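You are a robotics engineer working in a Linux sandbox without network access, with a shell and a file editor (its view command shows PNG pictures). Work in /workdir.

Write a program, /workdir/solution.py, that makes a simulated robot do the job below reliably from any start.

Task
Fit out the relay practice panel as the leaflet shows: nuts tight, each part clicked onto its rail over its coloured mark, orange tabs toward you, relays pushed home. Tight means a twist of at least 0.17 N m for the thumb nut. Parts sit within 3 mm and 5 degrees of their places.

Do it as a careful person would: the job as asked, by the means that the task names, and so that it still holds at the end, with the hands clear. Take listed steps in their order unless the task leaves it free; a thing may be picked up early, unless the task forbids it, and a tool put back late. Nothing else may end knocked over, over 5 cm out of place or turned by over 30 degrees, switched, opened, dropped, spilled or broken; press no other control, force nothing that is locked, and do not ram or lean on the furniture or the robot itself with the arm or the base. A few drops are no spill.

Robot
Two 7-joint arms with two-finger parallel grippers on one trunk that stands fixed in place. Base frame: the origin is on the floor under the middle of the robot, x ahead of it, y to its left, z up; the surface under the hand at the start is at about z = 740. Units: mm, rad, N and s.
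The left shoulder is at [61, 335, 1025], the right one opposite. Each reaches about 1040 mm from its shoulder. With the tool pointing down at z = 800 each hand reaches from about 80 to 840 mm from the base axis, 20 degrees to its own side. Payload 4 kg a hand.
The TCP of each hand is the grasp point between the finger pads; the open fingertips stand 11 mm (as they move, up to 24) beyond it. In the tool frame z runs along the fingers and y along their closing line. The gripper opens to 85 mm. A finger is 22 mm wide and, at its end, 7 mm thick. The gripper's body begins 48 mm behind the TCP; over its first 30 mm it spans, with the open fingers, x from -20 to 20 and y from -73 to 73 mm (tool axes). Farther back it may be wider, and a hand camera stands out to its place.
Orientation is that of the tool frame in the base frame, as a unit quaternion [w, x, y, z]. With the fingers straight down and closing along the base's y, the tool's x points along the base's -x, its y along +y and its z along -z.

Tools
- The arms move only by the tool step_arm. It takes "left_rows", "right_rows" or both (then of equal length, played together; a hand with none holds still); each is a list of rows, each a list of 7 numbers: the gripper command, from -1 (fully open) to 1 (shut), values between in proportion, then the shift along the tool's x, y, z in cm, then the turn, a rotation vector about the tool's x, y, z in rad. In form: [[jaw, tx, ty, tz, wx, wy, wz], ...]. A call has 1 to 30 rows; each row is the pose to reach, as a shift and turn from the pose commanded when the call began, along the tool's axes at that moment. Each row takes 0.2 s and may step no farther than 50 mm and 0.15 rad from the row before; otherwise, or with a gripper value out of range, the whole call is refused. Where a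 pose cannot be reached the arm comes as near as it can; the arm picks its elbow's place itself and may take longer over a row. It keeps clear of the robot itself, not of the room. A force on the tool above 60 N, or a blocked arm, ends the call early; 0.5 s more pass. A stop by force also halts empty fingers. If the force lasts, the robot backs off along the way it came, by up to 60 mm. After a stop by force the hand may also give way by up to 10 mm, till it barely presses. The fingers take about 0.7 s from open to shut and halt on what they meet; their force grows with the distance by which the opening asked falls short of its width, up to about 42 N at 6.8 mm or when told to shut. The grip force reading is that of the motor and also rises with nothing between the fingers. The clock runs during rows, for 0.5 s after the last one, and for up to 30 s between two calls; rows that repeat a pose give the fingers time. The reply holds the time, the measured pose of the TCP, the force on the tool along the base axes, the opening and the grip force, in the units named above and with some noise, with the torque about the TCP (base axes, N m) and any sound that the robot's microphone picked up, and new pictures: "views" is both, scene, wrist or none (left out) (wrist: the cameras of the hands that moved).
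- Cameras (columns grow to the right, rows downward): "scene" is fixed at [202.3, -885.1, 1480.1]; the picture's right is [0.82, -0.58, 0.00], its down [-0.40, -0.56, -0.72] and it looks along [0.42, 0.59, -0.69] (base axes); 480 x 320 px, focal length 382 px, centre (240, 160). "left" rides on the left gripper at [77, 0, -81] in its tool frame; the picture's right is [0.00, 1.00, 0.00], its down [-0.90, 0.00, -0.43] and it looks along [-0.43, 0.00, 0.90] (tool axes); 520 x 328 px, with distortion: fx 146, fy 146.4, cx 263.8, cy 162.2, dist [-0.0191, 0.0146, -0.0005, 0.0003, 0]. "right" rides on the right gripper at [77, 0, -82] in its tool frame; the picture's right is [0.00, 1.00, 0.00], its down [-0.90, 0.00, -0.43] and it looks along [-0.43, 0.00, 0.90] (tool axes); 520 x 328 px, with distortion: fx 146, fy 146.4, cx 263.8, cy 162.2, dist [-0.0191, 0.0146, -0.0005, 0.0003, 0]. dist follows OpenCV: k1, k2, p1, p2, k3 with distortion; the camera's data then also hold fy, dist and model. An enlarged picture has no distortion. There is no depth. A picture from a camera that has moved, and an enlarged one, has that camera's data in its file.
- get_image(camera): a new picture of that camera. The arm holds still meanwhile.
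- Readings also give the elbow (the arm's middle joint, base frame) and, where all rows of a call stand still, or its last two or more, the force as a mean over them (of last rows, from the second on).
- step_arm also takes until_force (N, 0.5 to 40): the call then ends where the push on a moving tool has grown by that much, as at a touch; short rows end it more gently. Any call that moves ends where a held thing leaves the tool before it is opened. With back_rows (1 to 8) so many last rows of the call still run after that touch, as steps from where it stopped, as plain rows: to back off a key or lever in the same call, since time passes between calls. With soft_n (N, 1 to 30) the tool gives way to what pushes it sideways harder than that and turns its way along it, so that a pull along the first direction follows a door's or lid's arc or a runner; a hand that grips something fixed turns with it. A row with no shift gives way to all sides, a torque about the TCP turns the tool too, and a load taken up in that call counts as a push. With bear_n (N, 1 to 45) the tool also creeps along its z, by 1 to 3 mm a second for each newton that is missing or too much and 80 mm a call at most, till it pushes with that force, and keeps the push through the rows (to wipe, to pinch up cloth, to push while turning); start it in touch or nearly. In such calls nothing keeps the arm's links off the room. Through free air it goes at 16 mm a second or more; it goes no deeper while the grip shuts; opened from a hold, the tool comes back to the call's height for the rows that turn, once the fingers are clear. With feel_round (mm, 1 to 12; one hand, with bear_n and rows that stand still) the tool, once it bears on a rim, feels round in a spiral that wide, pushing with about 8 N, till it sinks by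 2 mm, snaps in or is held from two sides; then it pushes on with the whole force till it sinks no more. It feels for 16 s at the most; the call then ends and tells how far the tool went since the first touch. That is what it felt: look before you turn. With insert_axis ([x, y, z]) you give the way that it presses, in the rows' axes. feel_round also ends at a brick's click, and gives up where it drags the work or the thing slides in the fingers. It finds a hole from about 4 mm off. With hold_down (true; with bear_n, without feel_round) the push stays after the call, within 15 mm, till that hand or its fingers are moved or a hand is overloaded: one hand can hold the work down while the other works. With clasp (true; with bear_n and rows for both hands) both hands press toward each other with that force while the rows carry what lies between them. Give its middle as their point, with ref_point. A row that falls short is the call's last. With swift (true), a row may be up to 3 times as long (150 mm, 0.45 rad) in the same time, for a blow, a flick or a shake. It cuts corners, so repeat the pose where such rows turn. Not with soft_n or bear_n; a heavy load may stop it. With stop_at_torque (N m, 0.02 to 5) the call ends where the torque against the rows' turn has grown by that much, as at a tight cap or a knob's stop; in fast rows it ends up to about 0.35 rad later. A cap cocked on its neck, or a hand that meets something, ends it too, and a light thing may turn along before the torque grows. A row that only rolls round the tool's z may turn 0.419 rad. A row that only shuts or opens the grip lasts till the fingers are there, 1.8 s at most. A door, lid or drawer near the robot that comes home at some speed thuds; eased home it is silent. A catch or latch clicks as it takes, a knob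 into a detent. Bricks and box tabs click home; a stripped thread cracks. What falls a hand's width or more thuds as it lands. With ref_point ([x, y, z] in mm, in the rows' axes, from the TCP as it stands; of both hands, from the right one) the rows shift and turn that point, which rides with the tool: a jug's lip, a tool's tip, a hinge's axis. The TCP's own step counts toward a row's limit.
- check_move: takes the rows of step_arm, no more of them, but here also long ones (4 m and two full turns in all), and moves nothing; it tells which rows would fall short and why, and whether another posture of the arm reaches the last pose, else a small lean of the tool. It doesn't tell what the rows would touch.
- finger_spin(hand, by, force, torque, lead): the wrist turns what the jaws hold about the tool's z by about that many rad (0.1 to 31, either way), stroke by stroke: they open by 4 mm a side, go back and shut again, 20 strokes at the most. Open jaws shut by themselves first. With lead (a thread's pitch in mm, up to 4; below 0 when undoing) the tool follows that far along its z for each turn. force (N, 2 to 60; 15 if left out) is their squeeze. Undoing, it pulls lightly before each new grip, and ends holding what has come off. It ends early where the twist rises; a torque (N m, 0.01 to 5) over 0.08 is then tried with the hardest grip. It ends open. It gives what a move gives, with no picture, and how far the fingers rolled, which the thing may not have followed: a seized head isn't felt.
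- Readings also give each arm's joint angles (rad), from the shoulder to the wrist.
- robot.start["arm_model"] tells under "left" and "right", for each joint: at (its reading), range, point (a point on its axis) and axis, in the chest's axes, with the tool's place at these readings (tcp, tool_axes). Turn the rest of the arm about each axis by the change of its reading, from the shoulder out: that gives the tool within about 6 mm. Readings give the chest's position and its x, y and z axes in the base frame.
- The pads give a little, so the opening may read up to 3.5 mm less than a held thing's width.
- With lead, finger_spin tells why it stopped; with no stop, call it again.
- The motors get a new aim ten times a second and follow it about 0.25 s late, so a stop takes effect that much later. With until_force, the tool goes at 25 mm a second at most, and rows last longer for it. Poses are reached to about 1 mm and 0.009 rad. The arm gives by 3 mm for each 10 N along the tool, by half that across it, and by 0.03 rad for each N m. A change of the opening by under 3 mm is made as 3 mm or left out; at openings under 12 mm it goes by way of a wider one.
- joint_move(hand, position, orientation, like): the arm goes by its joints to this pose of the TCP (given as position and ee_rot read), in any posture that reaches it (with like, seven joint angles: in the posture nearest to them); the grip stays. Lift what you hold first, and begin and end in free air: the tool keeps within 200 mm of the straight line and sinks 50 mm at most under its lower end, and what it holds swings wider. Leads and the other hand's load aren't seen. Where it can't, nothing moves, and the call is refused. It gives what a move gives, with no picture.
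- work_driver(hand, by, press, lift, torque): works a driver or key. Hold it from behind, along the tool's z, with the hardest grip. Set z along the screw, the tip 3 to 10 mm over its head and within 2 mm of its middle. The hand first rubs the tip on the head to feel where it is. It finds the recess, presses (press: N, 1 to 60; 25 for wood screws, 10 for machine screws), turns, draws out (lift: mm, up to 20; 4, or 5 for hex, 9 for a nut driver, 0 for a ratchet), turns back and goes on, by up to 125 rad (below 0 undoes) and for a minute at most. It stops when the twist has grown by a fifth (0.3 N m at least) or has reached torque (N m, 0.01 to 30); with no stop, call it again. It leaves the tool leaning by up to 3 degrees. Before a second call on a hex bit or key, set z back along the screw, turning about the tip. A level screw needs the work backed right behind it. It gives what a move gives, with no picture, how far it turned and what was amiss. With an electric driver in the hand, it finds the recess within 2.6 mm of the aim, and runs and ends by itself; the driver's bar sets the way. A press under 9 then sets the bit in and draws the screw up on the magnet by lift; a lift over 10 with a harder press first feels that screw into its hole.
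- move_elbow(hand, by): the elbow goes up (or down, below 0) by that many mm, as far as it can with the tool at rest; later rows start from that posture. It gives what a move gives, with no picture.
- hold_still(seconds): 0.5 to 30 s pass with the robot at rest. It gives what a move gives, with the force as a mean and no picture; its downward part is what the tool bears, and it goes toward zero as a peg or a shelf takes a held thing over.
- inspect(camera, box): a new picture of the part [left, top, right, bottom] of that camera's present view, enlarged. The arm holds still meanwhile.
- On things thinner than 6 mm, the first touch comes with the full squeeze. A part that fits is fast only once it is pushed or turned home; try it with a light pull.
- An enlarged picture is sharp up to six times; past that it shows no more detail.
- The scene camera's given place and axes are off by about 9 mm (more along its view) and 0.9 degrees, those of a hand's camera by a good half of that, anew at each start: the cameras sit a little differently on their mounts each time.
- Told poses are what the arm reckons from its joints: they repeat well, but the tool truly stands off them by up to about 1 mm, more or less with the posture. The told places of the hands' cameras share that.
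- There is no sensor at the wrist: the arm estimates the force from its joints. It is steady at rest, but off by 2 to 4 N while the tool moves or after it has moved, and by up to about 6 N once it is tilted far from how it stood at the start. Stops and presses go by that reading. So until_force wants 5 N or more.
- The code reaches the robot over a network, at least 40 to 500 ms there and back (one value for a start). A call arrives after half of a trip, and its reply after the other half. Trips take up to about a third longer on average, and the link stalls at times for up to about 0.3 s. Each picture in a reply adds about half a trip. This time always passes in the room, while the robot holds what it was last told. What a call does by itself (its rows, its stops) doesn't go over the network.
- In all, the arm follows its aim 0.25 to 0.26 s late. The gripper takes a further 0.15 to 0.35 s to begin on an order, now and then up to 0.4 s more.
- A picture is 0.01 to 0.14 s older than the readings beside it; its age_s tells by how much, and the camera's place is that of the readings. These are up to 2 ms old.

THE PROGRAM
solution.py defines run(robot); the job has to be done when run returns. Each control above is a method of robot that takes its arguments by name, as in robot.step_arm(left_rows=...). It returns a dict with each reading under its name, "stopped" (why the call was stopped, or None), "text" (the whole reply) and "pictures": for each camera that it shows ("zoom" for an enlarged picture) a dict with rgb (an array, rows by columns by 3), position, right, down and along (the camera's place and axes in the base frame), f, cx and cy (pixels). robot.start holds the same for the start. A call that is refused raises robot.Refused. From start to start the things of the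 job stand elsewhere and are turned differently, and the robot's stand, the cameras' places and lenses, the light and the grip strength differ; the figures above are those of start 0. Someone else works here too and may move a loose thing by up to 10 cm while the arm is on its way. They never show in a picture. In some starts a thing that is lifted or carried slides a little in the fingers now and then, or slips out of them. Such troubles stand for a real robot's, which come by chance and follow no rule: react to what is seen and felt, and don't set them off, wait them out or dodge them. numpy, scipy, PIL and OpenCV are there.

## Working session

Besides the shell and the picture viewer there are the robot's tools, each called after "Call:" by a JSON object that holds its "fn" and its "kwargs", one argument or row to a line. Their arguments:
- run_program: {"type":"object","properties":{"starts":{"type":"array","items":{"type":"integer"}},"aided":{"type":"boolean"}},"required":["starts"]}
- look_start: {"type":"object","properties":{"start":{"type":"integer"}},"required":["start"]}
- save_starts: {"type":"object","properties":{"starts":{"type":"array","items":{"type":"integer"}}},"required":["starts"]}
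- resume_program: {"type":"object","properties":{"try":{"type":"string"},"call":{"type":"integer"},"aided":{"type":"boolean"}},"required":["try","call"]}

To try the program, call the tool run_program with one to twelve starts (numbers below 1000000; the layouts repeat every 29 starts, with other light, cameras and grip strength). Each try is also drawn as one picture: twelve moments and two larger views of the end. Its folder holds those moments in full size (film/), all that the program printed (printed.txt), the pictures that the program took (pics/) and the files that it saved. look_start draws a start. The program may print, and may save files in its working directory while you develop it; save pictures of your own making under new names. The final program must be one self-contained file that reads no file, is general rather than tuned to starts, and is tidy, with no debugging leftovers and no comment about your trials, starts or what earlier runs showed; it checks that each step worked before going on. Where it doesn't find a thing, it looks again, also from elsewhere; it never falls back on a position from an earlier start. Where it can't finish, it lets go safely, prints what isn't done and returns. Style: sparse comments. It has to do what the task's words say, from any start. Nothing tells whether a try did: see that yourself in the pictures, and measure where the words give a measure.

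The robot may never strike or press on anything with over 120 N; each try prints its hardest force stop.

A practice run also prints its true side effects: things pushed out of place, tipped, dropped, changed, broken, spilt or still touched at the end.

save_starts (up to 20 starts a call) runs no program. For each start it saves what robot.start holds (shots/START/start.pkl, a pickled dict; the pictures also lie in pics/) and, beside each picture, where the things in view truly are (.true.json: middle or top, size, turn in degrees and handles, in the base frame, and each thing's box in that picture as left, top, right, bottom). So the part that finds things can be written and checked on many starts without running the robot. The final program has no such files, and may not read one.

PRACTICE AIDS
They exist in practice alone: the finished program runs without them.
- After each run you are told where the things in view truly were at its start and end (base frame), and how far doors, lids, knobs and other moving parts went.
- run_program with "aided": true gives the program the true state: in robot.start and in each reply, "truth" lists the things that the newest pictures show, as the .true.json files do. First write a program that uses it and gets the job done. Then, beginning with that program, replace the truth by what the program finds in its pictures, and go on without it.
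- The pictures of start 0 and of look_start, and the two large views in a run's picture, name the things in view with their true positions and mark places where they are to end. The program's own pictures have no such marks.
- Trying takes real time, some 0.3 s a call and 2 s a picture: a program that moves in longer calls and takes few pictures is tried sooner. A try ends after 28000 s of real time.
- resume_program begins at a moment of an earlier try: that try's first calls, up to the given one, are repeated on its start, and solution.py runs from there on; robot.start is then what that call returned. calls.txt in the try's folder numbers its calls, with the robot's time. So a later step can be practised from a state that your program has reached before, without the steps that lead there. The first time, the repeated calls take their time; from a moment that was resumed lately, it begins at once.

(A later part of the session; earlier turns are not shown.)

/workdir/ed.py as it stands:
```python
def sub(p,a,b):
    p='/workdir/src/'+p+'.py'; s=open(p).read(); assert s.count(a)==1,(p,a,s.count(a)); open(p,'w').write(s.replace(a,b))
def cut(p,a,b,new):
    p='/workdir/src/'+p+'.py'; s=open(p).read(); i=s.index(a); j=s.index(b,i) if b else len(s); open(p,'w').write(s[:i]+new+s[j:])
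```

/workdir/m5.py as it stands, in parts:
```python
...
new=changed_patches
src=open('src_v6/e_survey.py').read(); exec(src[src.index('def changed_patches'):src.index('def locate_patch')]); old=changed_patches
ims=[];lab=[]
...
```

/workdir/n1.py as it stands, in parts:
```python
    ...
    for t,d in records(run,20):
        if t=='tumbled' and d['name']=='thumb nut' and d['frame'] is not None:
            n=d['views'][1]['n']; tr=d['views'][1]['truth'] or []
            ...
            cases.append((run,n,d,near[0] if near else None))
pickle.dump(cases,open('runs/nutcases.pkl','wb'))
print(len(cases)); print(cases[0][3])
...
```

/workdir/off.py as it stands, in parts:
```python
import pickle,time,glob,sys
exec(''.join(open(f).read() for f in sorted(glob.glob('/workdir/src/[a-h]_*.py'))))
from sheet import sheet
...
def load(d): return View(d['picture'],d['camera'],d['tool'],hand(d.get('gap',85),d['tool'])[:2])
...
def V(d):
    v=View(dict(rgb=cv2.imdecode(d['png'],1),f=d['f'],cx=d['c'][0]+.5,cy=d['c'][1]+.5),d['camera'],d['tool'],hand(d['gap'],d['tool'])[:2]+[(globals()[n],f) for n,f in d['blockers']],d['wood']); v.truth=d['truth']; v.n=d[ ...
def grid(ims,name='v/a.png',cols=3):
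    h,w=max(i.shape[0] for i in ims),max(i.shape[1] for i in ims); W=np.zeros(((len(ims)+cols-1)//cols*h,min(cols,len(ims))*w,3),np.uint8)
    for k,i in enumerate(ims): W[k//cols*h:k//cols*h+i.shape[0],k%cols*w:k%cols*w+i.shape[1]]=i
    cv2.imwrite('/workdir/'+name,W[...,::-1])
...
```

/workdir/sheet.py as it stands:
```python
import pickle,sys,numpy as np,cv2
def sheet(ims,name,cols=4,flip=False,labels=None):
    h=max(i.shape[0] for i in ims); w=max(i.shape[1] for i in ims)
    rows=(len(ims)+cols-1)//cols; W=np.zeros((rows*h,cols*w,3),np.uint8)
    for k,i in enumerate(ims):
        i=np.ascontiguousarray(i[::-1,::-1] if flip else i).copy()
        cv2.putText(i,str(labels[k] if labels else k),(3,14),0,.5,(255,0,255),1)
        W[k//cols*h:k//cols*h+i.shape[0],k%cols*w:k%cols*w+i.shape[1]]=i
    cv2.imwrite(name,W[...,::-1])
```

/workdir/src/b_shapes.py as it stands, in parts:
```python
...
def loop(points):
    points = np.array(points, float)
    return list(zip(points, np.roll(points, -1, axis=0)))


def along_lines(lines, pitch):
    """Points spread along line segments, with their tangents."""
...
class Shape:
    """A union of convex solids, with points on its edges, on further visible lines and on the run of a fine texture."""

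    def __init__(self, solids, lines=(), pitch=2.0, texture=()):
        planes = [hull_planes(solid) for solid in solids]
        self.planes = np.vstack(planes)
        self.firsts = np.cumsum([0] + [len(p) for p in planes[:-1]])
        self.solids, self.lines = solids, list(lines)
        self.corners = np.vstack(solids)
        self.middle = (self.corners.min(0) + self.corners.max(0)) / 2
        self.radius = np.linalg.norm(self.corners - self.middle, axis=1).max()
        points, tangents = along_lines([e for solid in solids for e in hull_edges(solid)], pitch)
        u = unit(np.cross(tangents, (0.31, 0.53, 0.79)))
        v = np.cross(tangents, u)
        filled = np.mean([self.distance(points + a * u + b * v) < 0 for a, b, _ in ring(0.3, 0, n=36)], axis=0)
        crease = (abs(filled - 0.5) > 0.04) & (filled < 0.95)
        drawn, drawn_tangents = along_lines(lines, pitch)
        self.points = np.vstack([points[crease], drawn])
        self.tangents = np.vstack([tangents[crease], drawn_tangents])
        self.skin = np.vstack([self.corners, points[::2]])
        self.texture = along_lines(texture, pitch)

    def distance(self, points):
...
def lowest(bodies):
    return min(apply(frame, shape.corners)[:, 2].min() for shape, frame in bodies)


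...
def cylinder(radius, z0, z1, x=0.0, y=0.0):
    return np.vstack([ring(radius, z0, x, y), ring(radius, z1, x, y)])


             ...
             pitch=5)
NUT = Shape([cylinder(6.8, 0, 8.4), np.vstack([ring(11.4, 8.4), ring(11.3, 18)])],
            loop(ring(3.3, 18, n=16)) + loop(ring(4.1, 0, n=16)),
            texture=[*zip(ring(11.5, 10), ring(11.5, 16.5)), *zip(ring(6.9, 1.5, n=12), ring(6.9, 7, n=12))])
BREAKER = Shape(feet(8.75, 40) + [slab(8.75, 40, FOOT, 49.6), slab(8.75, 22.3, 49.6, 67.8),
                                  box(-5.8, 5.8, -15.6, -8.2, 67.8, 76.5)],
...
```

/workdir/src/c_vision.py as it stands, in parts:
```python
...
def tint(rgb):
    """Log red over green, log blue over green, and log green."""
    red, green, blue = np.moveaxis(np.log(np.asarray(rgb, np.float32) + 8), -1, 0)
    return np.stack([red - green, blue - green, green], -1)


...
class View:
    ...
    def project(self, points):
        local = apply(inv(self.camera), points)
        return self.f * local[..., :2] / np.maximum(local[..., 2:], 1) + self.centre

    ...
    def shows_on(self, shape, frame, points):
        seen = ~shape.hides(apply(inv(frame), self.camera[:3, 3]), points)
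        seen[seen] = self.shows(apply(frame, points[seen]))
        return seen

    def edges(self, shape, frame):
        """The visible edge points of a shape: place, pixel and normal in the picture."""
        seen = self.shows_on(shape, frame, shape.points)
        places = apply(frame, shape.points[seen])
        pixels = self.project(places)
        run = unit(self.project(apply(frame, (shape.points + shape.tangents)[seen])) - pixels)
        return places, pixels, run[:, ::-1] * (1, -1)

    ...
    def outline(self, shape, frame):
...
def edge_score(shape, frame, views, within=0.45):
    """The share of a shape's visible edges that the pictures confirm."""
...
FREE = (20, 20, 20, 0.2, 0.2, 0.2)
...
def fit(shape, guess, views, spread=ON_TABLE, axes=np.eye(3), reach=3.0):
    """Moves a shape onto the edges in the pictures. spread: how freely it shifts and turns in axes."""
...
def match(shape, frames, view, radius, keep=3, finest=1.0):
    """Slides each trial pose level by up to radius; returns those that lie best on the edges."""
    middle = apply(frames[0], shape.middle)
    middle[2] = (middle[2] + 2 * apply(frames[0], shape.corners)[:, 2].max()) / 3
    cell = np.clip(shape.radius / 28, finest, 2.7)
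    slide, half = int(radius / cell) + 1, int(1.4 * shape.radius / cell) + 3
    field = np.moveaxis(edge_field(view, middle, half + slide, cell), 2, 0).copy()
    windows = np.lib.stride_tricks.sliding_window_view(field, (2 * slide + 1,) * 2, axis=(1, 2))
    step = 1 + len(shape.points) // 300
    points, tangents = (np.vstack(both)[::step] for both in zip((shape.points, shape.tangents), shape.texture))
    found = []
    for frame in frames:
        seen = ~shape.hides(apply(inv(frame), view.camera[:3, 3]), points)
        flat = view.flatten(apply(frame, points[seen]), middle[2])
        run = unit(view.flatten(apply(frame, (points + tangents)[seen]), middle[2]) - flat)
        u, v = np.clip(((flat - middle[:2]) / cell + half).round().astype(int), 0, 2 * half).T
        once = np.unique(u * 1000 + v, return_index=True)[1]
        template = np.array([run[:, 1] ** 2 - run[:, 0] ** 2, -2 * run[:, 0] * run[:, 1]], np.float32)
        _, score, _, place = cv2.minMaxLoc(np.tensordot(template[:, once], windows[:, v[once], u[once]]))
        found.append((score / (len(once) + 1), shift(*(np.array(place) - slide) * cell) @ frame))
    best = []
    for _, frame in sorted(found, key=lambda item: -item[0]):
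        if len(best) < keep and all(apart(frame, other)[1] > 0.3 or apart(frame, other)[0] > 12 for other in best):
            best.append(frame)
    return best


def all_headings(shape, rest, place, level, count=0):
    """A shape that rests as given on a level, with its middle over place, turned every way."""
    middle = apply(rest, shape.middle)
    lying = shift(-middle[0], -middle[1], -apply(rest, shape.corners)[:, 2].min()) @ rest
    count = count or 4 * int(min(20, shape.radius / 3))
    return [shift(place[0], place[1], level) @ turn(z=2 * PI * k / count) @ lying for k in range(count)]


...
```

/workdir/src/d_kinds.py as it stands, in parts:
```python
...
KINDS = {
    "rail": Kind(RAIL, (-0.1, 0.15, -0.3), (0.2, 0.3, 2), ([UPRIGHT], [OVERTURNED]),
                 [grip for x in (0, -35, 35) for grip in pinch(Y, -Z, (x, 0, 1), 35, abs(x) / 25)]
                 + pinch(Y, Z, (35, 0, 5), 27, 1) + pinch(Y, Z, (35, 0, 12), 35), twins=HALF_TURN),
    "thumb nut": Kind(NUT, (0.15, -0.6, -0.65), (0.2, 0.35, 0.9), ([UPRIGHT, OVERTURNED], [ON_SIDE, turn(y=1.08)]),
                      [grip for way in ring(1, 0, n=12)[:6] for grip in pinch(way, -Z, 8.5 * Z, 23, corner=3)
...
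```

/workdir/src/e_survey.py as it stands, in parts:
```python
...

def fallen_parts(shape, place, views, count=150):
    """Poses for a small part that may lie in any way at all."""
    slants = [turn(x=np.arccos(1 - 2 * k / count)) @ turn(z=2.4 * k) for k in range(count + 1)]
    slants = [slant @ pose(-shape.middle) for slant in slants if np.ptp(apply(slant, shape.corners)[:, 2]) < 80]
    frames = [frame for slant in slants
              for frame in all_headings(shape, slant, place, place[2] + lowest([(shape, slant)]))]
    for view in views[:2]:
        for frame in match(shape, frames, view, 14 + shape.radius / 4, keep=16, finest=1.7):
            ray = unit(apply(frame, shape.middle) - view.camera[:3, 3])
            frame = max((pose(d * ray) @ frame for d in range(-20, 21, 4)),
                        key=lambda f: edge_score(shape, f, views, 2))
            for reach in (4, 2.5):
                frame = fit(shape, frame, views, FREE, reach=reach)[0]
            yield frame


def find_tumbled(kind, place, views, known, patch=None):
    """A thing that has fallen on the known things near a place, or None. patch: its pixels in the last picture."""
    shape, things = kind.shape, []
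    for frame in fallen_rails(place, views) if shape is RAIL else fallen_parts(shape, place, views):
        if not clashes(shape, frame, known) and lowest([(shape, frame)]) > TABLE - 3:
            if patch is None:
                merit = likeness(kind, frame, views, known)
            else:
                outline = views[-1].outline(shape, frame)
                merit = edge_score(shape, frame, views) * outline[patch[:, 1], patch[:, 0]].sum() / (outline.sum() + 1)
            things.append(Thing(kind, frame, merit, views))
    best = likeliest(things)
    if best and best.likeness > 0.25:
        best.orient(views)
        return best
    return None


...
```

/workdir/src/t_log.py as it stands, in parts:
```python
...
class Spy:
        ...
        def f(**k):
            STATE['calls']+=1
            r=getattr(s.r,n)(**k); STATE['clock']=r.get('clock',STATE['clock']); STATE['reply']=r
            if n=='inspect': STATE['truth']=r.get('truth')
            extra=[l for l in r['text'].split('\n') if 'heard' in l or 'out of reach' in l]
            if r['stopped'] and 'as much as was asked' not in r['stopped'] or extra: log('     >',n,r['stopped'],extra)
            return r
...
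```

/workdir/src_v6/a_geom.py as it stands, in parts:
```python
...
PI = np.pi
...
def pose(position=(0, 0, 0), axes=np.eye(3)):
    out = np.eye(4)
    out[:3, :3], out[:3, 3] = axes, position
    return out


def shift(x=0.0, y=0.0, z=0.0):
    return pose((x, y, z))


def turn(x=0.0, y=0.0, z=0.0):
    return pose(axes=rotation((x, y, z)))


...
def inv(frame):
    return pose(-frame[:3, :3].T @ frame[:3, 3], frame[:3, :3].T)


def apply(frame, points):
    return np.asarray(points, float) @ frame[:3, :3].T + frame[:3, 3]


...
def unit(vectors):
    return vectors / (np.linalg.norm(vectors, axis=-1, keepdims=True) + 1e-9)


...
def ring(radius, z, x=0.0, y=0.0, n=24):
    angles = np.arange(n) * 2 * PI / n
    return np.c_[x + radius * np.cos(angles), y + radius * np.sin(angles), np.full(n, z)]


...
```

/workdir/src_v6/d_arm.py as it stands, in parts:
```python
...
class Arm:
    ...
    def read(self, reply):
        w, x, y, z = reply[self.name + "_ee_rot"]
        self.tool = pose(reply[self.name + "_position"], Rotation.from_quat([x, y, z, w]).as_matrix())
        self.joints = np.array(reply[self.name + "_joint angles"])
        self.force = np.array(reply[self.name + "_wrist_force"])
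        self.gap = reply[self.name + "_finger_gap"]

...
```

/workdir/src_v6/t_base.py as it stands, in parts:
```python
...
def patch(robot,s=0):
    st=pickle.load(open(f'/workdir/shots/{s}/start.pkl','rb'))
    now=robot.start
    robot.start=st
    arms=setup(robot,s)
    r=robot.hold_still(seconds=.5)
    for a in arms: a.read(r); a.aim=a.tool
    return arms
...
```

```bash
cd /workdir && export OMP_NUM_THREADS=1 && cat > n3.py <<'EOF'
from off import *
cases=pickle.load(open('runs/nutcases.pkl','rb'))
want={('60',293),('60',326),('60',427),('60',693),('37',712),('37',742),('32',294),('49',973),('49',344),('49',603),('69',303),('49',626),('49',412)}
def brass(frame,views):
    out=[]
    for v in views:
        t=tint(v.rgb[v.outline(NUT,frame)>0])-v.wood
        out.append((t[:,1]<-0.2).mean())
    return np.array(out)
for run,n,d,tr in cases:
    if (run[-2:],n) not in want: continue
    vs=[V(x) for x in d['views']]; f=d['frame']; patch=d['patch']
    print(run,n,tr and (tr['centre'],tr['tilt']))
    for g in [np.eye(4)]+[shift(z=z)@turn(x=PI) for z in (26.4,18)]:
        x=f@g
        for r in (4,2.5): x=fit(NUT,x,vs,FREE,reach=r)[0]
        o=vs[-1].outline(NUT,x)
        print('   ',apply(x,NUT.middle),x[:3,2],'edge %.2f'%edge_score(NUT,x,vs),'patch %.2f'%(o[patch[:,1],patch[:,0]].sum()/o.sum() if patch is not None else 0),brass(x,vs))
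EOF
python3 n3.py; sed -n '/^def tint/,/^def fit(/p' src/c_vision.py
```

```text
033_start60 293 None
    [562.62 160.93 774.12] [-0.8  -0.56 -0.21] edge 0.46 patch 1.00 [0.77 0.73 0.7 ]
    [553.31 158.55 772.77] [0.84 0.53 0.13] edge 0.27 patch 0.82 [0.43 0.45 0.49]
    [563.76 159.55 774.27] [0.86 0.48 0.17] edge 0.36 patch 1.00 [0.87 0.76 0.73]
033_start60 326 None
    [561.64 162.32 775.22] [0.85 0.5  0.16] edge 0.42 patch 1.00 [0.76 0.87 0.73]
    [572.5  165.11 761.11] [-0.82 -0.55 -0.15] edge 0.37 patch 1.00 [0.52 0.57 0.54]
    [562.   161.68 774.75] [-0.81 -0.55 -0.21] edge 0.47 patch 0.99 [0.75 0.74 0.7 ]
033_start60 427 None
    [561.48 163.77 768.81] [-0.79 -0.58 -0.18] edge 0.43 patch 0.97 [0.76 0.74 0.72]
    [554.12 157.93 767.24] [0.85 0.53 0.08] edge 0.32 patch 0.86 [0.48 0.46 0.47]
    [563.6  159.76 770.85] [0.8  0.57 0.15] edge 0.36 patch 1.00 [0.88 0.83 0.77]
033_start60 693 None
    [623.06 116.95 775.22] [-0.1  -0.99 -0.02] edge 0.42 patch 1.00 [0.82 0.79 0.55]
    [622.61 107.   775.59] [ 0.15  0.98 -0.13] edge 0.21 patch 0.87 [0.58 0.55 0.38]
    [621.69 116.68 777.59] [ 0.11  0.99 -0.11] edge 0.26 patch 1.00 [0.75 0.59 0.45]
033_start69 303 ([657.0, -100.0, 769.0], 180)
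    [ 657.05 -100.5   768.68] [-0.02  0.01 -1.  ] edge 0.41 patch 1.00 [0.8  0.81 0.7 ]
    [ 658.33 -101.31  760.34] [-0.16  0.11  0.98] edge 0.39 patch 1.00 [0.81 0.85 0.75]
    [ 658.33 -101.27  760.4 ] [-0.16  0.11  0.98] edge 0.39 patch 1.00 [0.82 0.85 0.74]
033_start49 344 ([523.0, 7.0, 751.0], 90)
    [524.04   6.22 753.61] [0.94 0.3  0.14] edge 0.47 patch 0.00 [0.94 0.91]
    [532.47   8.44 750.14] [-0.97 -0.25 -0.05] edge 0.27 patch 0.00 [0.71 0.64]
    [524.43   4.7  753.81] [-0.94 -0.31 -0.14] edge 0.45 patch 0.00 [0.77 0.76]
033_start49 412 ([610.0, -78.0, 773.0], 0)
    [609.92 -79.46 774.96] [0.07 0.05 1.  ] edge 0.52 patch 1.00 [0.88 0.93 0.87]
    [611.22 -78.89 782.61] [-0.16  0.04 -0.99] edge 0.20 patch 1.00 [0.89 0.91 0.86]
    [610.49 -78.48 782.55] [-0.05 -0.1  -0.99] edge 0.22 patch 1.00 [0.88 0.94 0.89]
033_start49 603 ([605.0, -50.0, 777.0], 158)
    [605.07 -51.9  778.21] [-0.38 -0.04 -0.92] edge 0.57 patch 1.00 [0.88 0.9  0.82]
    [602.14 -52.1  769.69] [0.38 0.02 0.93] edge 0.34 patch 1.00 [0.9  0.89 0.83]
    [606.09 -51.41 776.97] [ 0.22 -0.02  0.97] edge 0.36 patch 1.00 [0.78 0.7  0.8 ]
033_start49 626 ([610.0, -56.0, 773.0], 180)
    [610.52 -57.33 773.03] [-0.03  0.01 -1.  ] edge 0.44 patch 1.00 [0.93 0.92 0.89]
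    [611.05 -57.39 765.01] [-0.1   0.01  0.99] edge 0.38 patch 1.00 [0.94 0.92 0.87]
    [610.73 -57.12 770.62] [-0.01 -0.03  1.  ] edge 0.39 patch 1.00 [0.89 0.85 0.83]
033_start49 973 ([626.0, 244.0, 751.0], 90)
    [626.96 241.05 756.5 ] [-0.92 -0.38 -0.05] edge 0.41 patch 0.00 [0.72 0.72]
    [618.81 240.4  748.16] [0.94 0.34 0.04] edge 0.28 patch 0.00 [0.41 0.45]
    [626.63 243.11 751.1 ] [0.94 0.34 0.01] edge 0.44 patch 0.00 [0.94 0.93]
033_start37 712 ([463.0, -28.0, 773.0], 180)
    [462.36 -28.41 769.45] [0.05 0.03 1.  ] edge 0.42 patch 1.00 [0.84 0.92 0.74]
    [462.37 -28.7  775.94] [-0.06 -0.03 -1.  ] edge 0.35 patch 1.00 [0.87 0.92 0.74]
    [462.38 -28.93 774.17] [-0.02 -0.   -1.  ] edge 0.39 patch 1.00 [0.89 0.92 0.76]
033_start37 742 ([464.0, -29.0, 775.0], 170)
    [464.22 -28.59 767.98] [-0.14 -0.08  0.99] edge 0.46 patch 1.00 [0.9  0.95 0.77]
    [463.69 -29.75 775.66] [ 0.04  0.18 -0.98] edge 0.40 patch 1.00 [0.89 0.95 0.8 ]
    [465.07 -28.65 768.19] [ 0.15  0.06 -0.99] edge 0.27 patch 1.00 [0.92 0.81 0.73]
033_start32 294 ([487.0, -90.0, 769.0], 180)
    [487.27 -89.55 768.43] [-0.07 -0.07  1.  ] edge 0.38 patch 1.00 [0.77 0.79 0.71]
    [487.1  -89.87 776.24] [ 0.04  0.01 -1.  ] edge 0.32 patch 1.00 [0.75 0.79 0.72]
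    [486.63 -90.   768.7 ] [-0.02  0.02 -1.  ] edge 0.51 patch 1.00 [0.83 0.88 0.77]
def tint(rgb):
    """Log red over green, log blue over green, and log green."""
    red, green, blue = np.moveaxis(np.log(np.asarray(rgb, np.float32) + 8), -1, 0)
    return np.stack([red - green, blue - green, green], -1)


def exposed_alike(old, new):
    """Two pictures of one scene, brought to the same brightness and clipped at the same level."""
    gain = np.median(((new + 1.0) / (old + 1.0))[(np.maximum(old, new) < 245).all(2)], axis=0)
    return [np.minimum(rgb, 250 * np.minimum(gain, 1)) for rgb in (old * gain, new)]


def told_pose(picture):
    axes = np.c_[picture["right"], picture["down"], picture["along"]]
    return pose(picture["position"], Rotation.from_matrix(axes).as_matrix())


class View:
    """An enlarged picture, its camera, and the things known to stand in the way."""

    def __init__(self, picture, camera, tool, blockers, wood=0.0):
        self.rgb = picture["rgb"]
        self.f = picture["f"]
        self.centre = np.array([picture["cx"], picture["cy"]]) - 0.5
        self.size = np.array(self.rgb.shape[1::-1])
        self.camera, self.tool, self.blockers = camera, tool, list(blockers)
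        self.wood = wood

    @functools.lru_cache(6)
    def gradients(self):
        return gradients(self.rgb)

    def odd(self):
        """Where the picture shows something other than bare wood."""
        tints = tint(cv2.GaussianBlur(self.rgb, (0, 0), 1.2)) - self.wood
        slope = np.hypot(*(cv2.Sobel(tints[..., 2], -1, 1 - k, k, scale=1 / 8) for k in (0, 1)))
        slope *= min(2.0, self.scale(self.ground(self.size / 2, TABLE)))
        around = cv2.resize(tint(cv2.medianBlur(self.rgb[::8, ::8].copy(), 25)), self.rgb.shape[1::-1]) - self.wood
        pale = ((tints - around) @ np.float32([(-1, 1, 0.6), (-1, 1, 0)]).T > (0.2, 0.09)).all(2)
        odd = (np.hypot(1.3 * tints[..., 0], tints[..., 1]) > 0.17) | (slope > 0.07) | pale
        return cv2.morphologyEx(odd.astype(np.uint8), cv2.MORPH_CLOSE, np.ones((5, 5)))

    def colour(self, mask):
        """The tint within a mask, against that of the table."""
        bare = self.rgb[::4, ::4][self.odd[::4, ::4] == 0]
        table = np.median(tint(bare), axis=0) if len(bare) > 300 else self.wood
        return np.median(tint(self.rgb[mask > 0]), axis=0) - table if mask.any() else np.zeros(3)

    def carried(self, step):
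        """This picture, after the camera and all that it showed have moved by step."""
        view = copy.copy(self)
        view.camera, view.tool = step @ self.camera, step @ self.tool
        view.blockers = [(shape, step @ frame) for shape, frame in self.blockers]
        return view

    def project(self, points):
        local = apply(inv(self.camera), points)
        return self.f * local[..., :2] / np.maximum(local[..., 2:], 1) + self.centre

    def ground(self, pixels, z):
        flat = (np.asarray(pixels, float) - self.centre) / self.f
        rays = flat @ self.camera[:3, :2].T + self.camera[:3, 2]
        return self.camera[:3, 3] + rays * (z - self.camera[2, 3]) / np.minimum(rays[..., 2:], -1e-3)

    def flatten(self, points, z):
        """Where points appear on the level z."""
        eye = self.camera[:3, 3]
        return (eye + (points - eye) * (z - eye[2]) / (points[..., 2:] - eye[2]))[..., :2]

    def covers(self, pixels):
        return ((pixels > 2) & (pixels < self.size - 3)).all(axis=-1)

    def scale(self, point):
        """Pixels for each mm at that point."""
        return self.f / max(apply(inv(self.camera), point)[2], 20)

    def shows(self, points):
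        seen = self.covers(self.project(points))
        for shape, frame in self.blockers:
            back = inv(frame)
            seen[seen] = ~shape.hides(apply(back, self.camera[:3, 3]), apply(back, points[seen]), grow=0.5)
        return seen

    def shows_on(self, shape, frame, points):
        seen = ~shape.hides(apply(inv(frame), self.camera[:3, 3]), points)
        seen[seen] = self.shows(apply(frame, points[seen]))
        return seen

    def edges(self, shape, frame):
        """The visible edge points of a shape: place, pixel and normal in the picture."""
        seen = self.shows_on(shape, frame, shape.points)
        places = apply(frame, shape.points[seen])
        pixels = self.project(places)
        run = unit(self.project(apply(frame, (shape.points + shape.tangents)[seen])) - pixels)
        return places, pixels, run[:, ::-1] * (1, -1)

    def nearest_edges(self, pixels, normals, reach):
        """Distance along each normal to the likeliest edge, and its weight."""
        steps = np.arange(-np.ceil(reach) - 1, np.ceil(reach) + 2)
        probes = pixels[:, None] + steps[:, None] * normals[:, None]
        gx, gy = (sample(g, probes) for g in self.gradients())
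        nx, ny = normals[:, 0, None, None], normals[:, 1, None, None]
        across = np.linalg.norm(gx * nx + gy * ny, axis=2)
        sharp = np.maximum(across - 1.5 * np.linalg.norm(gx * ny - gy * nx, axis=2), 0)[:, 1:-1]
        left, mid, right = across[:, :-2], across[:, 1:-1], across[:, 2:]
        weight = ((mid >= left) & (mid > right)) * sharp ** 2 / (sharp ** 2 + 25)
        where = steps[1:-1] + 0.5 * (left - right) / np.minimum(left + right - 2 * mid, -1e-6)
        best = np.argmax(weight * sharp ** 0.2 * np.exp(-(steps[1:-1] / reach) ** 2), axis=1)
        rows = np.arange(len(pixels))
        return np.clip(where[rows, best], steps[0], steps[-1]), weight[rows, best]

    def outline(self, shape, frame):
        mask = np.zeros(self.rgb.shape[:2], np.uint8)
        for solid in shape.solids:
            corners = apply(frame, solid)
            depths = apply(inv(self.camera), corners)[:, 2] - 5
            cuts = [(a * far - b * near) / (far - near) for a, near in zip(corners, depths) if near <= 0
                    for b, far in zip(corners, depths) if far > 0]
            if depths.max() > 0:
                corners = np.vstack([corners[depths > 0], *cuts])
                cv2.fillConvexPoly(mask, cv2.convexHull(self.project(corners).round().astype(np.int32)), 1)
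        return mask


def edge_score(shape, frame, views, within=0.45):
    """The share of a shape's visible edges that the pictures confirm."""
    votes = []
    for view in views:
        _, pixels, normals = view.edges(shape, frame)
        if len(pixels):
            slack = max(1.0, within * view.scale(frame[:3, 3]))
            miss, weight = view.nearest_edges(pixels, normals, slack)
            votes.extend(weight * np.exp(-(miss / slack) ** 4))
    return np.sum(votes) / max(len(votes), 25)


ON_TABLE = (20, 20, 0.01, 1e-4, 1e-4, 0.5)
NEAR_LEVEL = (20, 20, 1, 0.003, 0.003, 0.2)
FREE = (20, 20, 20, 0.2, 0.2, 0.2)


def best_of(scored):
    return max(scored, key=lambda item: item[1])


def fit(shape, guess, views, spread=ON_TABLE, axes=np.eye(3), reach=3.0):
```

```bash
cd /workdir && export OMP_NUM_THREADS=1 && cat > n4.py <<'EOF'
from off import *
cases=pickle.load(open('runs/nutcases.pkl','rb'))
FL=shift(z=18)@turn(x=PI)
want={('60',326):0,('49',973):1,('37',712):1,('49',626):0}
ims=[]
for run,n,d,tr in cases:
    if (run[-2:],n) not in want: continue
    vs=[V(x) for x in d['views']]; x=d['frame']@(FL if want[run[-2:],n] else np.eye(4))
    for r in (4,2.5): x=fit(NUT,x,vs,FREE,reach=r)[0]
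    mid=apply(x,NUT.middle)
    for v in vs[:2]:
        k=4; im=cv2.resize(v.rgb,None,fx=k,fy=k,interpolation=cv2.INTER_CUBIC)
        for u in v.edges(NUT,x)[1]: cv2.circle(im,tuple(((u+.5)*k-.5).round().astype(int)),1,(0,255,255),-1)
        c=(v.project(mid[None])[0]*k).astype(int); im=cv2.copyMakeBorder(im,200,200,200,200,0); ims.append(im[c[1]+10:c[1]+390,c[0]+10:c[0]+390])
grid(ims,'v/a.png',4)
EOF
python3 n4.py
```

```text
(no output)
```

View /workdir/v/a.png

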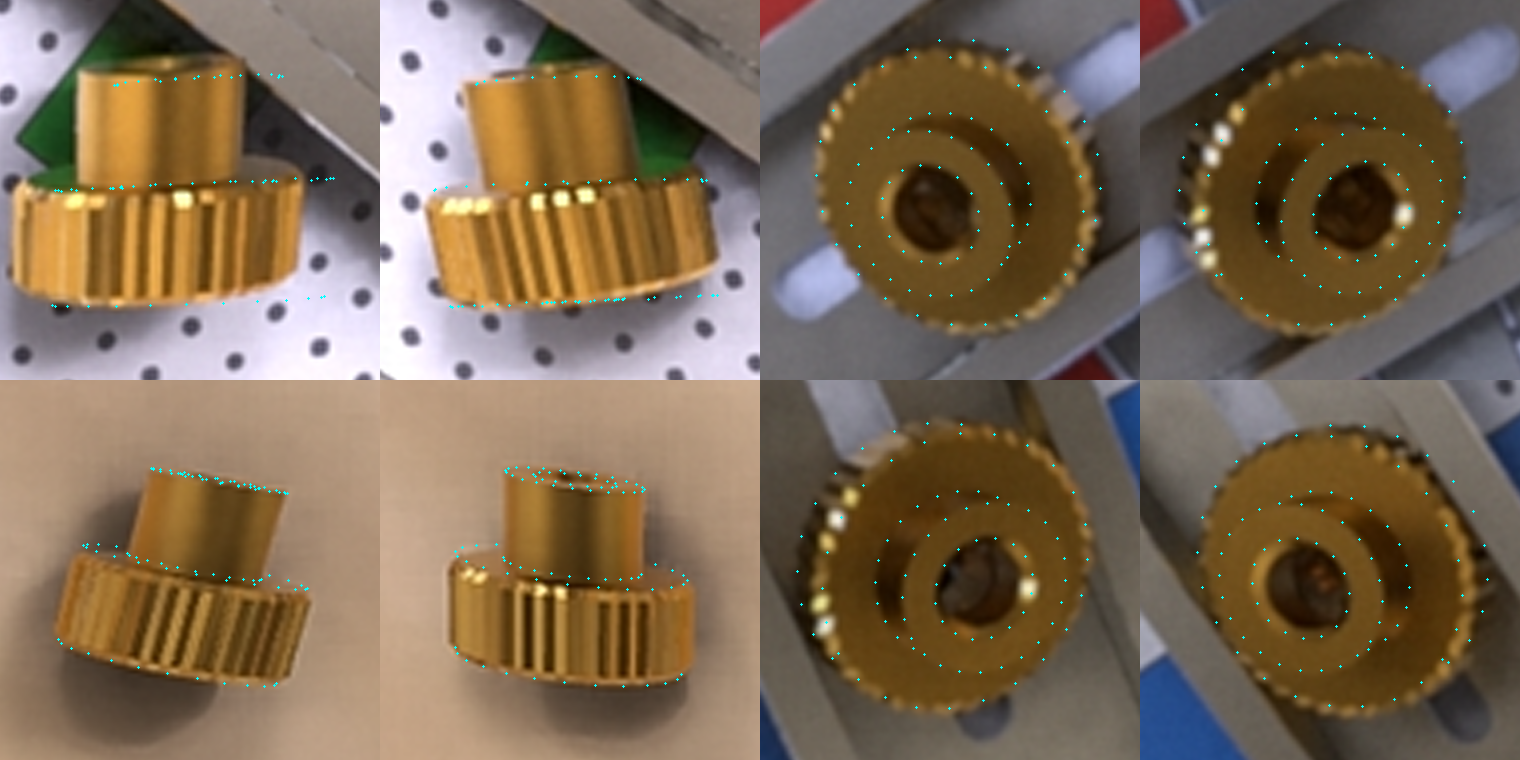

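```bash
cd /workdir && export OMP_NUM_THREADS=1 && cp -r src src_v7 && cat ed.py && cat src/a_geom.py | sed -n 1,101p && cat > n5.py <<'EOF'
import sys
SRC=sys.argv[1]
exec(open('off.py').read().replace('/workdir/src/','/workdir/'+SRC+'/'))
cases=pickle.load(open('runs/nutcases.pkl','rb')); bad=0; tot=0; L=[]
for run,n,d,tr in cases:
    if run[-2:]=='60' and (n<502 and n not in(293,326,427,465) or 700<n<880 and n!=818): continue
    vs=[V(x) for x in d['views']]; known=[(globals()[s],f) for s,f in d['known']]
    th=find_tumbled(KINDS['thumb nut'],d['place'],vs,known,d['patch'])
    if th is None: print(run,n,None); continue
    tilt=np.degrees(np.arccos(th.frame[2,2])); L.append(th.likeness)
    if tr:
        e=th.middle-tr['centre']; tot+=1
        if np.linalg.norm(e)>2.6 or abs(tilt-tr['tilt'])>8: bad+=1; print(run,n,e,'%.0f %.0f %.2f'%(tilt,tr['tilt'],th.likeness))
    else: print(run,n,th.middle,th.frame[:3,2],'%.2f'%th.likeness)
print(bad,tot,np.percentile(L,[0,10,50,90]))
EOF
```

```text
def sub(p,a,b):
    p='/workdir/src/'+p+'.py'; s=open(p).read(); assert s.count(a)==1,(p,a,s.count(a)); open(p,'w').write(s.replace(a,b))
def cut(p,a,b,new):
    p='/workdir/src/'+p+'.py'; s=open(p).read(); i=s.index(a); j=s.index(b,i) if b else len(s); open(p,'w').write(s[:i]+new+s[j:])
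"""Fits out the relay practice panel. Lengths in mm, poses as 4x4 matrices in the base frame."""
import collections
import contextlib
import copy
import dataclasses
import functools
import itertools

import cv2
import numpy as np
from scipy import ndimage
from scipy.optimize import least_squares
from scipy.spatial import ConvexHull, cKDTree
from scipy.spatial.transform import Rotation

PI = np.pi
X, Y, Z = np.eye(3)


class Trouble(Exception):
    """A step did not work."""


class Lost(Exception):
    """A part is nowhere to be found."""


# ---------------------------------------------------------------- geometry

def rotation(vector):
    return cv2.Rodrigues(np.array(vector, float))[0]


def rotvec(matrix):
    return Rotation.from_matrix(matrix).as_rotvec()


def pose(position=(0, 0, 0), axes=np.eye(3)):
    out = np.eye(4)
    out[:3, :3], out[:3, 3] = axes, position
    return out


def shift(x=0.0, y=0.0, z=0.0):
    return pose((x, y, z))


def turn(x=0.0, y=0.0, z=0.0):
    return pose(axes=rotation((x, y, z)))


def nudge(six):
    return pose(six[:3], rotation(six[3:]))


def inv(frame):
    return pose(-frame[:3, :3].T @ frame[:3, 3], frame[:3, :3].T)


def apply(frame, points):
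    return np.asarray(points, float) @ frame[:3, :3].T + frame[:3, 3]


def offset(a, b):
    """Shift and rotation vector that lead from a to b, in a's axes."""
    step = inv(a) @ b
    return np.r_[step[:3, 3], rotvec(step[:3, :3])]


def apart(a, b):
    six = offset(a, b)
    return np.linalg.norm(six[:3]), np.linalg.norm(six[3:])


def heading(frame):
    return np.arctan2(frame[1, 0], frame[0, 0])


def wrap(angle):
    return (angle + PI) % (2 * PI) - PI


def mix(a, b, share):
    return a + (b - a) * share


def unit(vectors):
    return vectors / (np.linalg.norm(vectors, axis=-1, keepdims=True) + 1e-9)


def box(x0, x1, y0, y1, z0, z1):
    return np.array(list(itertools.product((x0, x1), (y0, y1), (z0, z1))), float)


def ring(radius, z, x=0.0, y=0.0, n=24):
    angles = np.arange(n) * 2 * PI / n
    return np.c_[x + radius * np.cos(angles), y + radius * np.sin(angles), np.full(n, z)]


def rectangle(x, y, half_x, half_y, z):
    return [(x + a * half_x, y + b * half_y, z) for a, b in ((-1, -1), (1, -1), (1, 1), (-1, 1))]
```

```bash
cd /workdir && export OMP_NUM_THREADS=1 && cat > e.py <<'EOF'
from ed import *
sub('b_shapes','''    """A union of convex solids, with points on its edges, on further visible lines and on the run of a fine texture."""

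    def __init__(self, solids, lines=(), pitch=2.0, texture=()):''','''    """Convex solids with points on their edges and on further lines. drums: radius and span of what is round in z."""

    def __init__(self, solids, lines=(), pitch=2.0, drums=()):''')
sub('b_shapes','self.solids, self.lines = solids, list(lines)','self.solids, self.lines, self.drums = solids, list(lines), drums')
sub('b_shapes','''        self.texture = along_lines(texture, pitch)
''','''        self.grain = along_lines([line for r, z0, z1 in drums
                                  for line in zip(*(ring(r, z, n=round(2 * r)) for z in (z0, z1)))], pitch)

    def edges(self, eye):
        """The edge points and their tangents, with the sides of the drums as they show from eye."""
        aside = np.cross(unit(eye), Z)
        sides = [(way * r * unit(aside) + z0 * Z, way * r * unit(aside) + z1 * Z)
                 for r, z0, z1 in self.drums for way in (1, -1)]
        points, tangents = along_lines(sides, 1 / (np.linalg.norm(aside) + 0.01))
        return np.vstack([self.points, points]), np.vstack([self.tangents, tangents])
''')
cut('b_shapes','NUT = Shape(','BREAKER = ','''NUT = Shape([cylinder(6.8, 0, 10), cylinder(11.4, 8.4, 18)], loop(ring(3.3, 18, n=16)) + loop(ring(4.1, 0, n=16)),
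            drums=[(6.9, 1.5, 7), (11.7, 10, 16.5)])
''')
sub('c_vision','''        seen = self.shows_on(shape, frame, shape.points)
        places = apply(frame, shape.points[seen])
        pixels = self.project(places)
        run = unit(self.project(apply(frame, (shape.points + shape.tangents)[seen])) - pixels)''','''        points, tangents = shape.edges(apply(inv(frame), self.camera[:3, 3]))
        seen = self.shows_on(shape, frame, points)
        places = apply(frame, points[seen])
        pixels = self.project(places)
        run = unit(self.project(apply(frame, (points + tangents)[seen])) - pixels)''')
sub('c_vision','shape.texture','shape.grain')
EOF
python3 e.py; grep -n "texture" src/[a-h]_*.py; (python3 n5.py src_v7 > v/o1.txt &  python3 n5.py src > v/o2.txt; wait); cat v/o1.txt; echo; cat v/o2.txt
```

```text
033_start60 293 [563.22 160.51 772.52] [-0.81 -0.55 -0.21] 0.44
033_start60 326 [561.57 162.38 775.38] [0.85 0.5  0.16] 0.42
033_start60 427 [561.48 163.77 768.82] [-0.79 -0.58 -0.18] 0.42
033_start60 465 [562.04 163.13 768.41] [-0.8  -0.56 -0.21] 0.44
033_start60 587 [663.75 156.42 770.74] [0.86 0.26 0.45] 0.44
033_start60 643 [621.66 112.58 776.04] [-0.78  0.63 -0.  ] 0.40
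033_start60 693 [623.04 116.95 775.24] [-0.1  -0.99 -0.02] 0.42
033_start60 818 [622.97 117.01 775.45] [-0.11 -0.99 -0.02] 0.41
033_start60 972 [526.84 110.82 773.64] [-0.64 -0.63  0.44] 0.63
033_start49 344 [ 1.05 -0.97  2.94] 82 90 0.40
033_start49 973 [ 0.97 -2.94  5.52] 93 90 0.34
033_start37 712 [ 0.41 -0.89 -3.44] 6 180 0.44
033_start37 742 [ 0.23  0.42 -7.04] 9 170 0.46
033_start32 294 [ 0.25  0.11 -0.7 ] 4 180 0.37
033_start32 377 [ 0.84  3.39 -2.17] 22 180 0.35
6 42 [0.27 0.35 0.45 0.6 ]

033_start60 293 [561.72 160.22 771.43] [0.82 0.58 0.04] 0.51
033_start60 326 [561.76 160.31 771.2 ] [0.82 0.57 0.03] 0.53
033_start60 427 [562.07 160.68 771.08] [0.83 0.56 0.06] 0.56
033_start60 465 [562.02 160.53 771.92] [0.84 0.54 0.09] 0.55
033_start60 587 [663.78 156.87 770.61] [0.85 0.25 0.47] 0.52
033_start60 643 [621.75 112.64 776.03] [-0.78  0.63 -0.01] 0.51
033_start60 693 [623.17 116.96 775.21] [-0.1  -1.   -0.02] 0.49
033_start60 818 [623.16 117.02 775.27] [-0.1  -0.99 -0.02] 0.49
033_start60 972 [526.85 110.8  773.87] [-0.65 -0.63  0.44] 0.61
033_start69 303 None
033_start49 626 [ 1.75  0.03 -6.92] 18 180 0.42
033_start37 253 None
033_start37 619 [-1.3  -1.17  0.73] 8 0 0.58
033_start37 712 [ 0.2  -1.21 -4.21] 11 180 0.45
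033_start37 742 [ 0.13  0.36 -7.09] 9 170 0.47
033_start37 934 None
033_start32 294 None
033_start32 377 [ 0.51  3.63 -2.  ] 22 180 0.35
5 38 [0.35 0.4  0.52 0.61]
```

```bash
cd /workdir && export OMP_NUM_THREADS=1 && cat > e.py <<'EOF'
from ed import *
cut('e_survey','def fallen_parts','def find_tumbled','''def fallen_parts(shape, place, views, count=150):
    """Poses for a small part that may lie in any way at all. A nut is tried at each slant of its axis."""
    slants = [turn(x=np.arccos(1 - 2 * k / count)) @ turn(z=2.4 * k) for k in range(count + 1)]
    slants = [slant for slant in slants if np.ptp(apply(slant, shape.corners)[:, 2]) < 80]
    groups = [[turn(y=angle)] for angle in np.linspace(0, PI, 13)] if shape is NUT else [slants]
    for group, view in itertools.product(groups, views[:2]):
        frames = [frame for slant in group for frame in
                  all_headings(shape, slant, place, place[2] + lowest([(shape, slant @ pose(-shape.middle))]))]
        for frame in match(shape, frames, view, 14 + shape.radius / 4, keep=16 // len(groups), finest=1.7):
            ray = unit(apply(frame, shape.middle) - view.camera[:3, 3])
            frame = max((pose(d * ray) @ frame for d in range(-20, 21, 4)),
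                        key=lambda f: edge_score(shape, f, views, 2))
            for reach in (4, 2.5):
                frame = fit(shape, frame, views, FREE, reach=reach)[0]
            yield frame @ turn(z=np.arctan2(-frame[2, 1], -frame[2, 0])) if shape is NUT else frame


''')
EOF
python3 e.py; time python3 n5.py src
```

```text
033_start60 293 [561.76 160.24 771.47] [0.82 0.58 0.03] 0.51
033_start60 326 [561.73 160.3  771.17] [0.82 0.58 0.03] 0.53
033_start60 427 [562.07 160.64 771.21] [0.83 0.56 0.07] 0.54
033_start60 465 [562.   160.51 771.95] [0.83 0.55 0.08] 0.51
033_start60 587 [663.76 156.85 770.59] [0.84 0.25 0.47] 0.51
033_start60 643 [621.75 112.64 776.01] [-0.77  0.63 -0.01] 0.50
033_start60 693 [623.17 116.95 775.27] [-0.1  -1.   -0.02] 0.46
033_start60 818 [623.2  117.01 775.32] [-0.1  -1.   -0.02] 0.47
033_start60 972 [526.88 110.86 773.9 ] [-0.65 -0.63  0.43] 0.60
033_start37 619 [ 0.32 -1.7   0.85] 13 0 0.56
033_start37 712 [ 0.37 -1.04 -4.3 ] 10 180 0.45
033_start37 742 [ 0.57 -0.14 -7.12] 10 170 0.44
3 42 [0.36 0.39 0.51 0.59]
real	1m26.773s
user	1m25.895s
sys	0m0.110s
```

```bash
cd /workdir && export OMP_NUM_THREADS=1 && cat > n6.py <<'EOF'
from off import *
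cases=pickle.load(open('runs/nutcases.pkl','rb')); C=[]
for run,n,d,tr in cases:
    if tr and (tr['tilt']>150 or tr['tilt']<15):
        vs=[V(x) for x in d['views']]; up=tr['tilt']<15; f=d['frame']
        if (f[2,2]>0)!=up: f=pose(tr['centre'])@turn(y=PI)@shift(z=-9)
        C.append((run[-2:],n,up,f,vs))
def model(r0,holes,r1=11.4,neck=6.8):
    return Shape([cylinder(neck,0,10),np.vstack([ring(r0,8.4),ring(r1,18)])],loop(ring(3.3,18,n=16))+sum((loop(ring(h,0,n=16)) for h in holes),[]),drums=NUT.drums)
def sc(S,f,vs):
    for r in (4,2.5): f,s=fit(S,f,vs,FREE,reach=r)
    return s
print([c[:3] for c in C])
for p in [(11.4,[4.1]),(11.4,[3.3]),(11.4,[3.3,4.1]),(11.4,[3.1]),(11.4,[3.5]),(11.7,[3.3]),(11.0,[3.3]),(11.4,[3.3],11.4,6.6),(11.4,[3.3],11.4,7.0),(11.4,[3.3],11.7),(11.4,[3.3],11.1)]:
    S=model(*p); t=np.array([sc(S,f,vs) for *_,f,vs in C]); w=np.array([max(sc(S,f@shift(z=z)@turn(x=PI),vs) for z in (18,22,26)) for *_,f,vs in C]); up=np.array([c[2] for c in C])
    print(p,'over %.2f up %.2f'%(t[~up].mean(),t[up].mean()),'margin',(t-w)[~up],(t-w)[up].min().round(2))
EOF
python3 n6.py
```

```text
[('69', 260, False), ('69', 303, False), ('49', 412, True), ('49', 452, True), ('49', 480, True), ('49', 508, False), ('49', 603, False), ('49', 626, False), ('49', 794, True), ('37', 253, False), ('37', 619, True), ('37', 712, False), ('37', 742, False), ('37', 880, True), ('32', 294, False), ('32', 377, False)]
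(11.4, [4.1]) over 0.47 up 0.55 margin [ 0.09  0.01  0.04  0.17  0.04  0.05 -0.04 -0.05  0.08  0.07] 0.21
(11.4, [3.3]) over 0.47 up 0.55 margin [ 0.11  0.    0.05  0.15  0.04  0.05 -0.02 -0.04  0.1   0.05] 0.2
(11.4, [3.3, 4.1]) over 0.47 up 0.55 margin [ 0.1  -0.01  0.04  0.16  0.04  0.06 -0.02 -0.06  0.07  0.06] 0.21
(11.4, [3.1]) over 0.48 up 0.55 margin [ 0.1  -0.    0.04  0.17  0.07  0.05  0.   -0.05  0.11  0.05] 0.19
(11.4, [3.5]) over 0.47 up 0.55 margin [ 0.11  0.03  0.07  0.14  0.06  0.05 -0.05 -0.04  0.09  0.07] 0.19
(11.7, [3.3]) over 0.49 up 0.52 margin [ 0.08  0.08  0.1   0.11  0.07  0.03  0.01 -0.04  0.1   0.06] 0.13
(11.0, [3.3]) over 0.46 up 0.56 margin [ 0.08 -0.03  0.05  0.22  0.02  0.05 -0.02  0.02  0.11 -0.02] 0.22
(11.4, [3.3], 11.4, 6.6) over 0.46 up 0.55 margin [ 0.1   0.    0.05  0.16  0.05  0.04 -0.05 -0.04  0.09  0.04] 0.19
(11.4, [3.3], 11.4, 7.0) over 0.47 up 0.55 margin [ 0.1   0.    0.05  0.18  0.05  0.04 -0.03 -0.05  0.09  0.05] 0.18
(11.4, [3.3], 11.7) over 0.47 up 0.55 margin [ 0.02 -0.07 -0.02  0.13 -0.02  0.02  0.03  0.04  0.05 -0.01] 0.15
(11.4, [3.3], 11.1) over 0.47 up 0.54 margin [ 0.12 -0.05  0.09  0.18  0.07  0.09 -0.03  0.01  0.09  0.04] 0.19
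```

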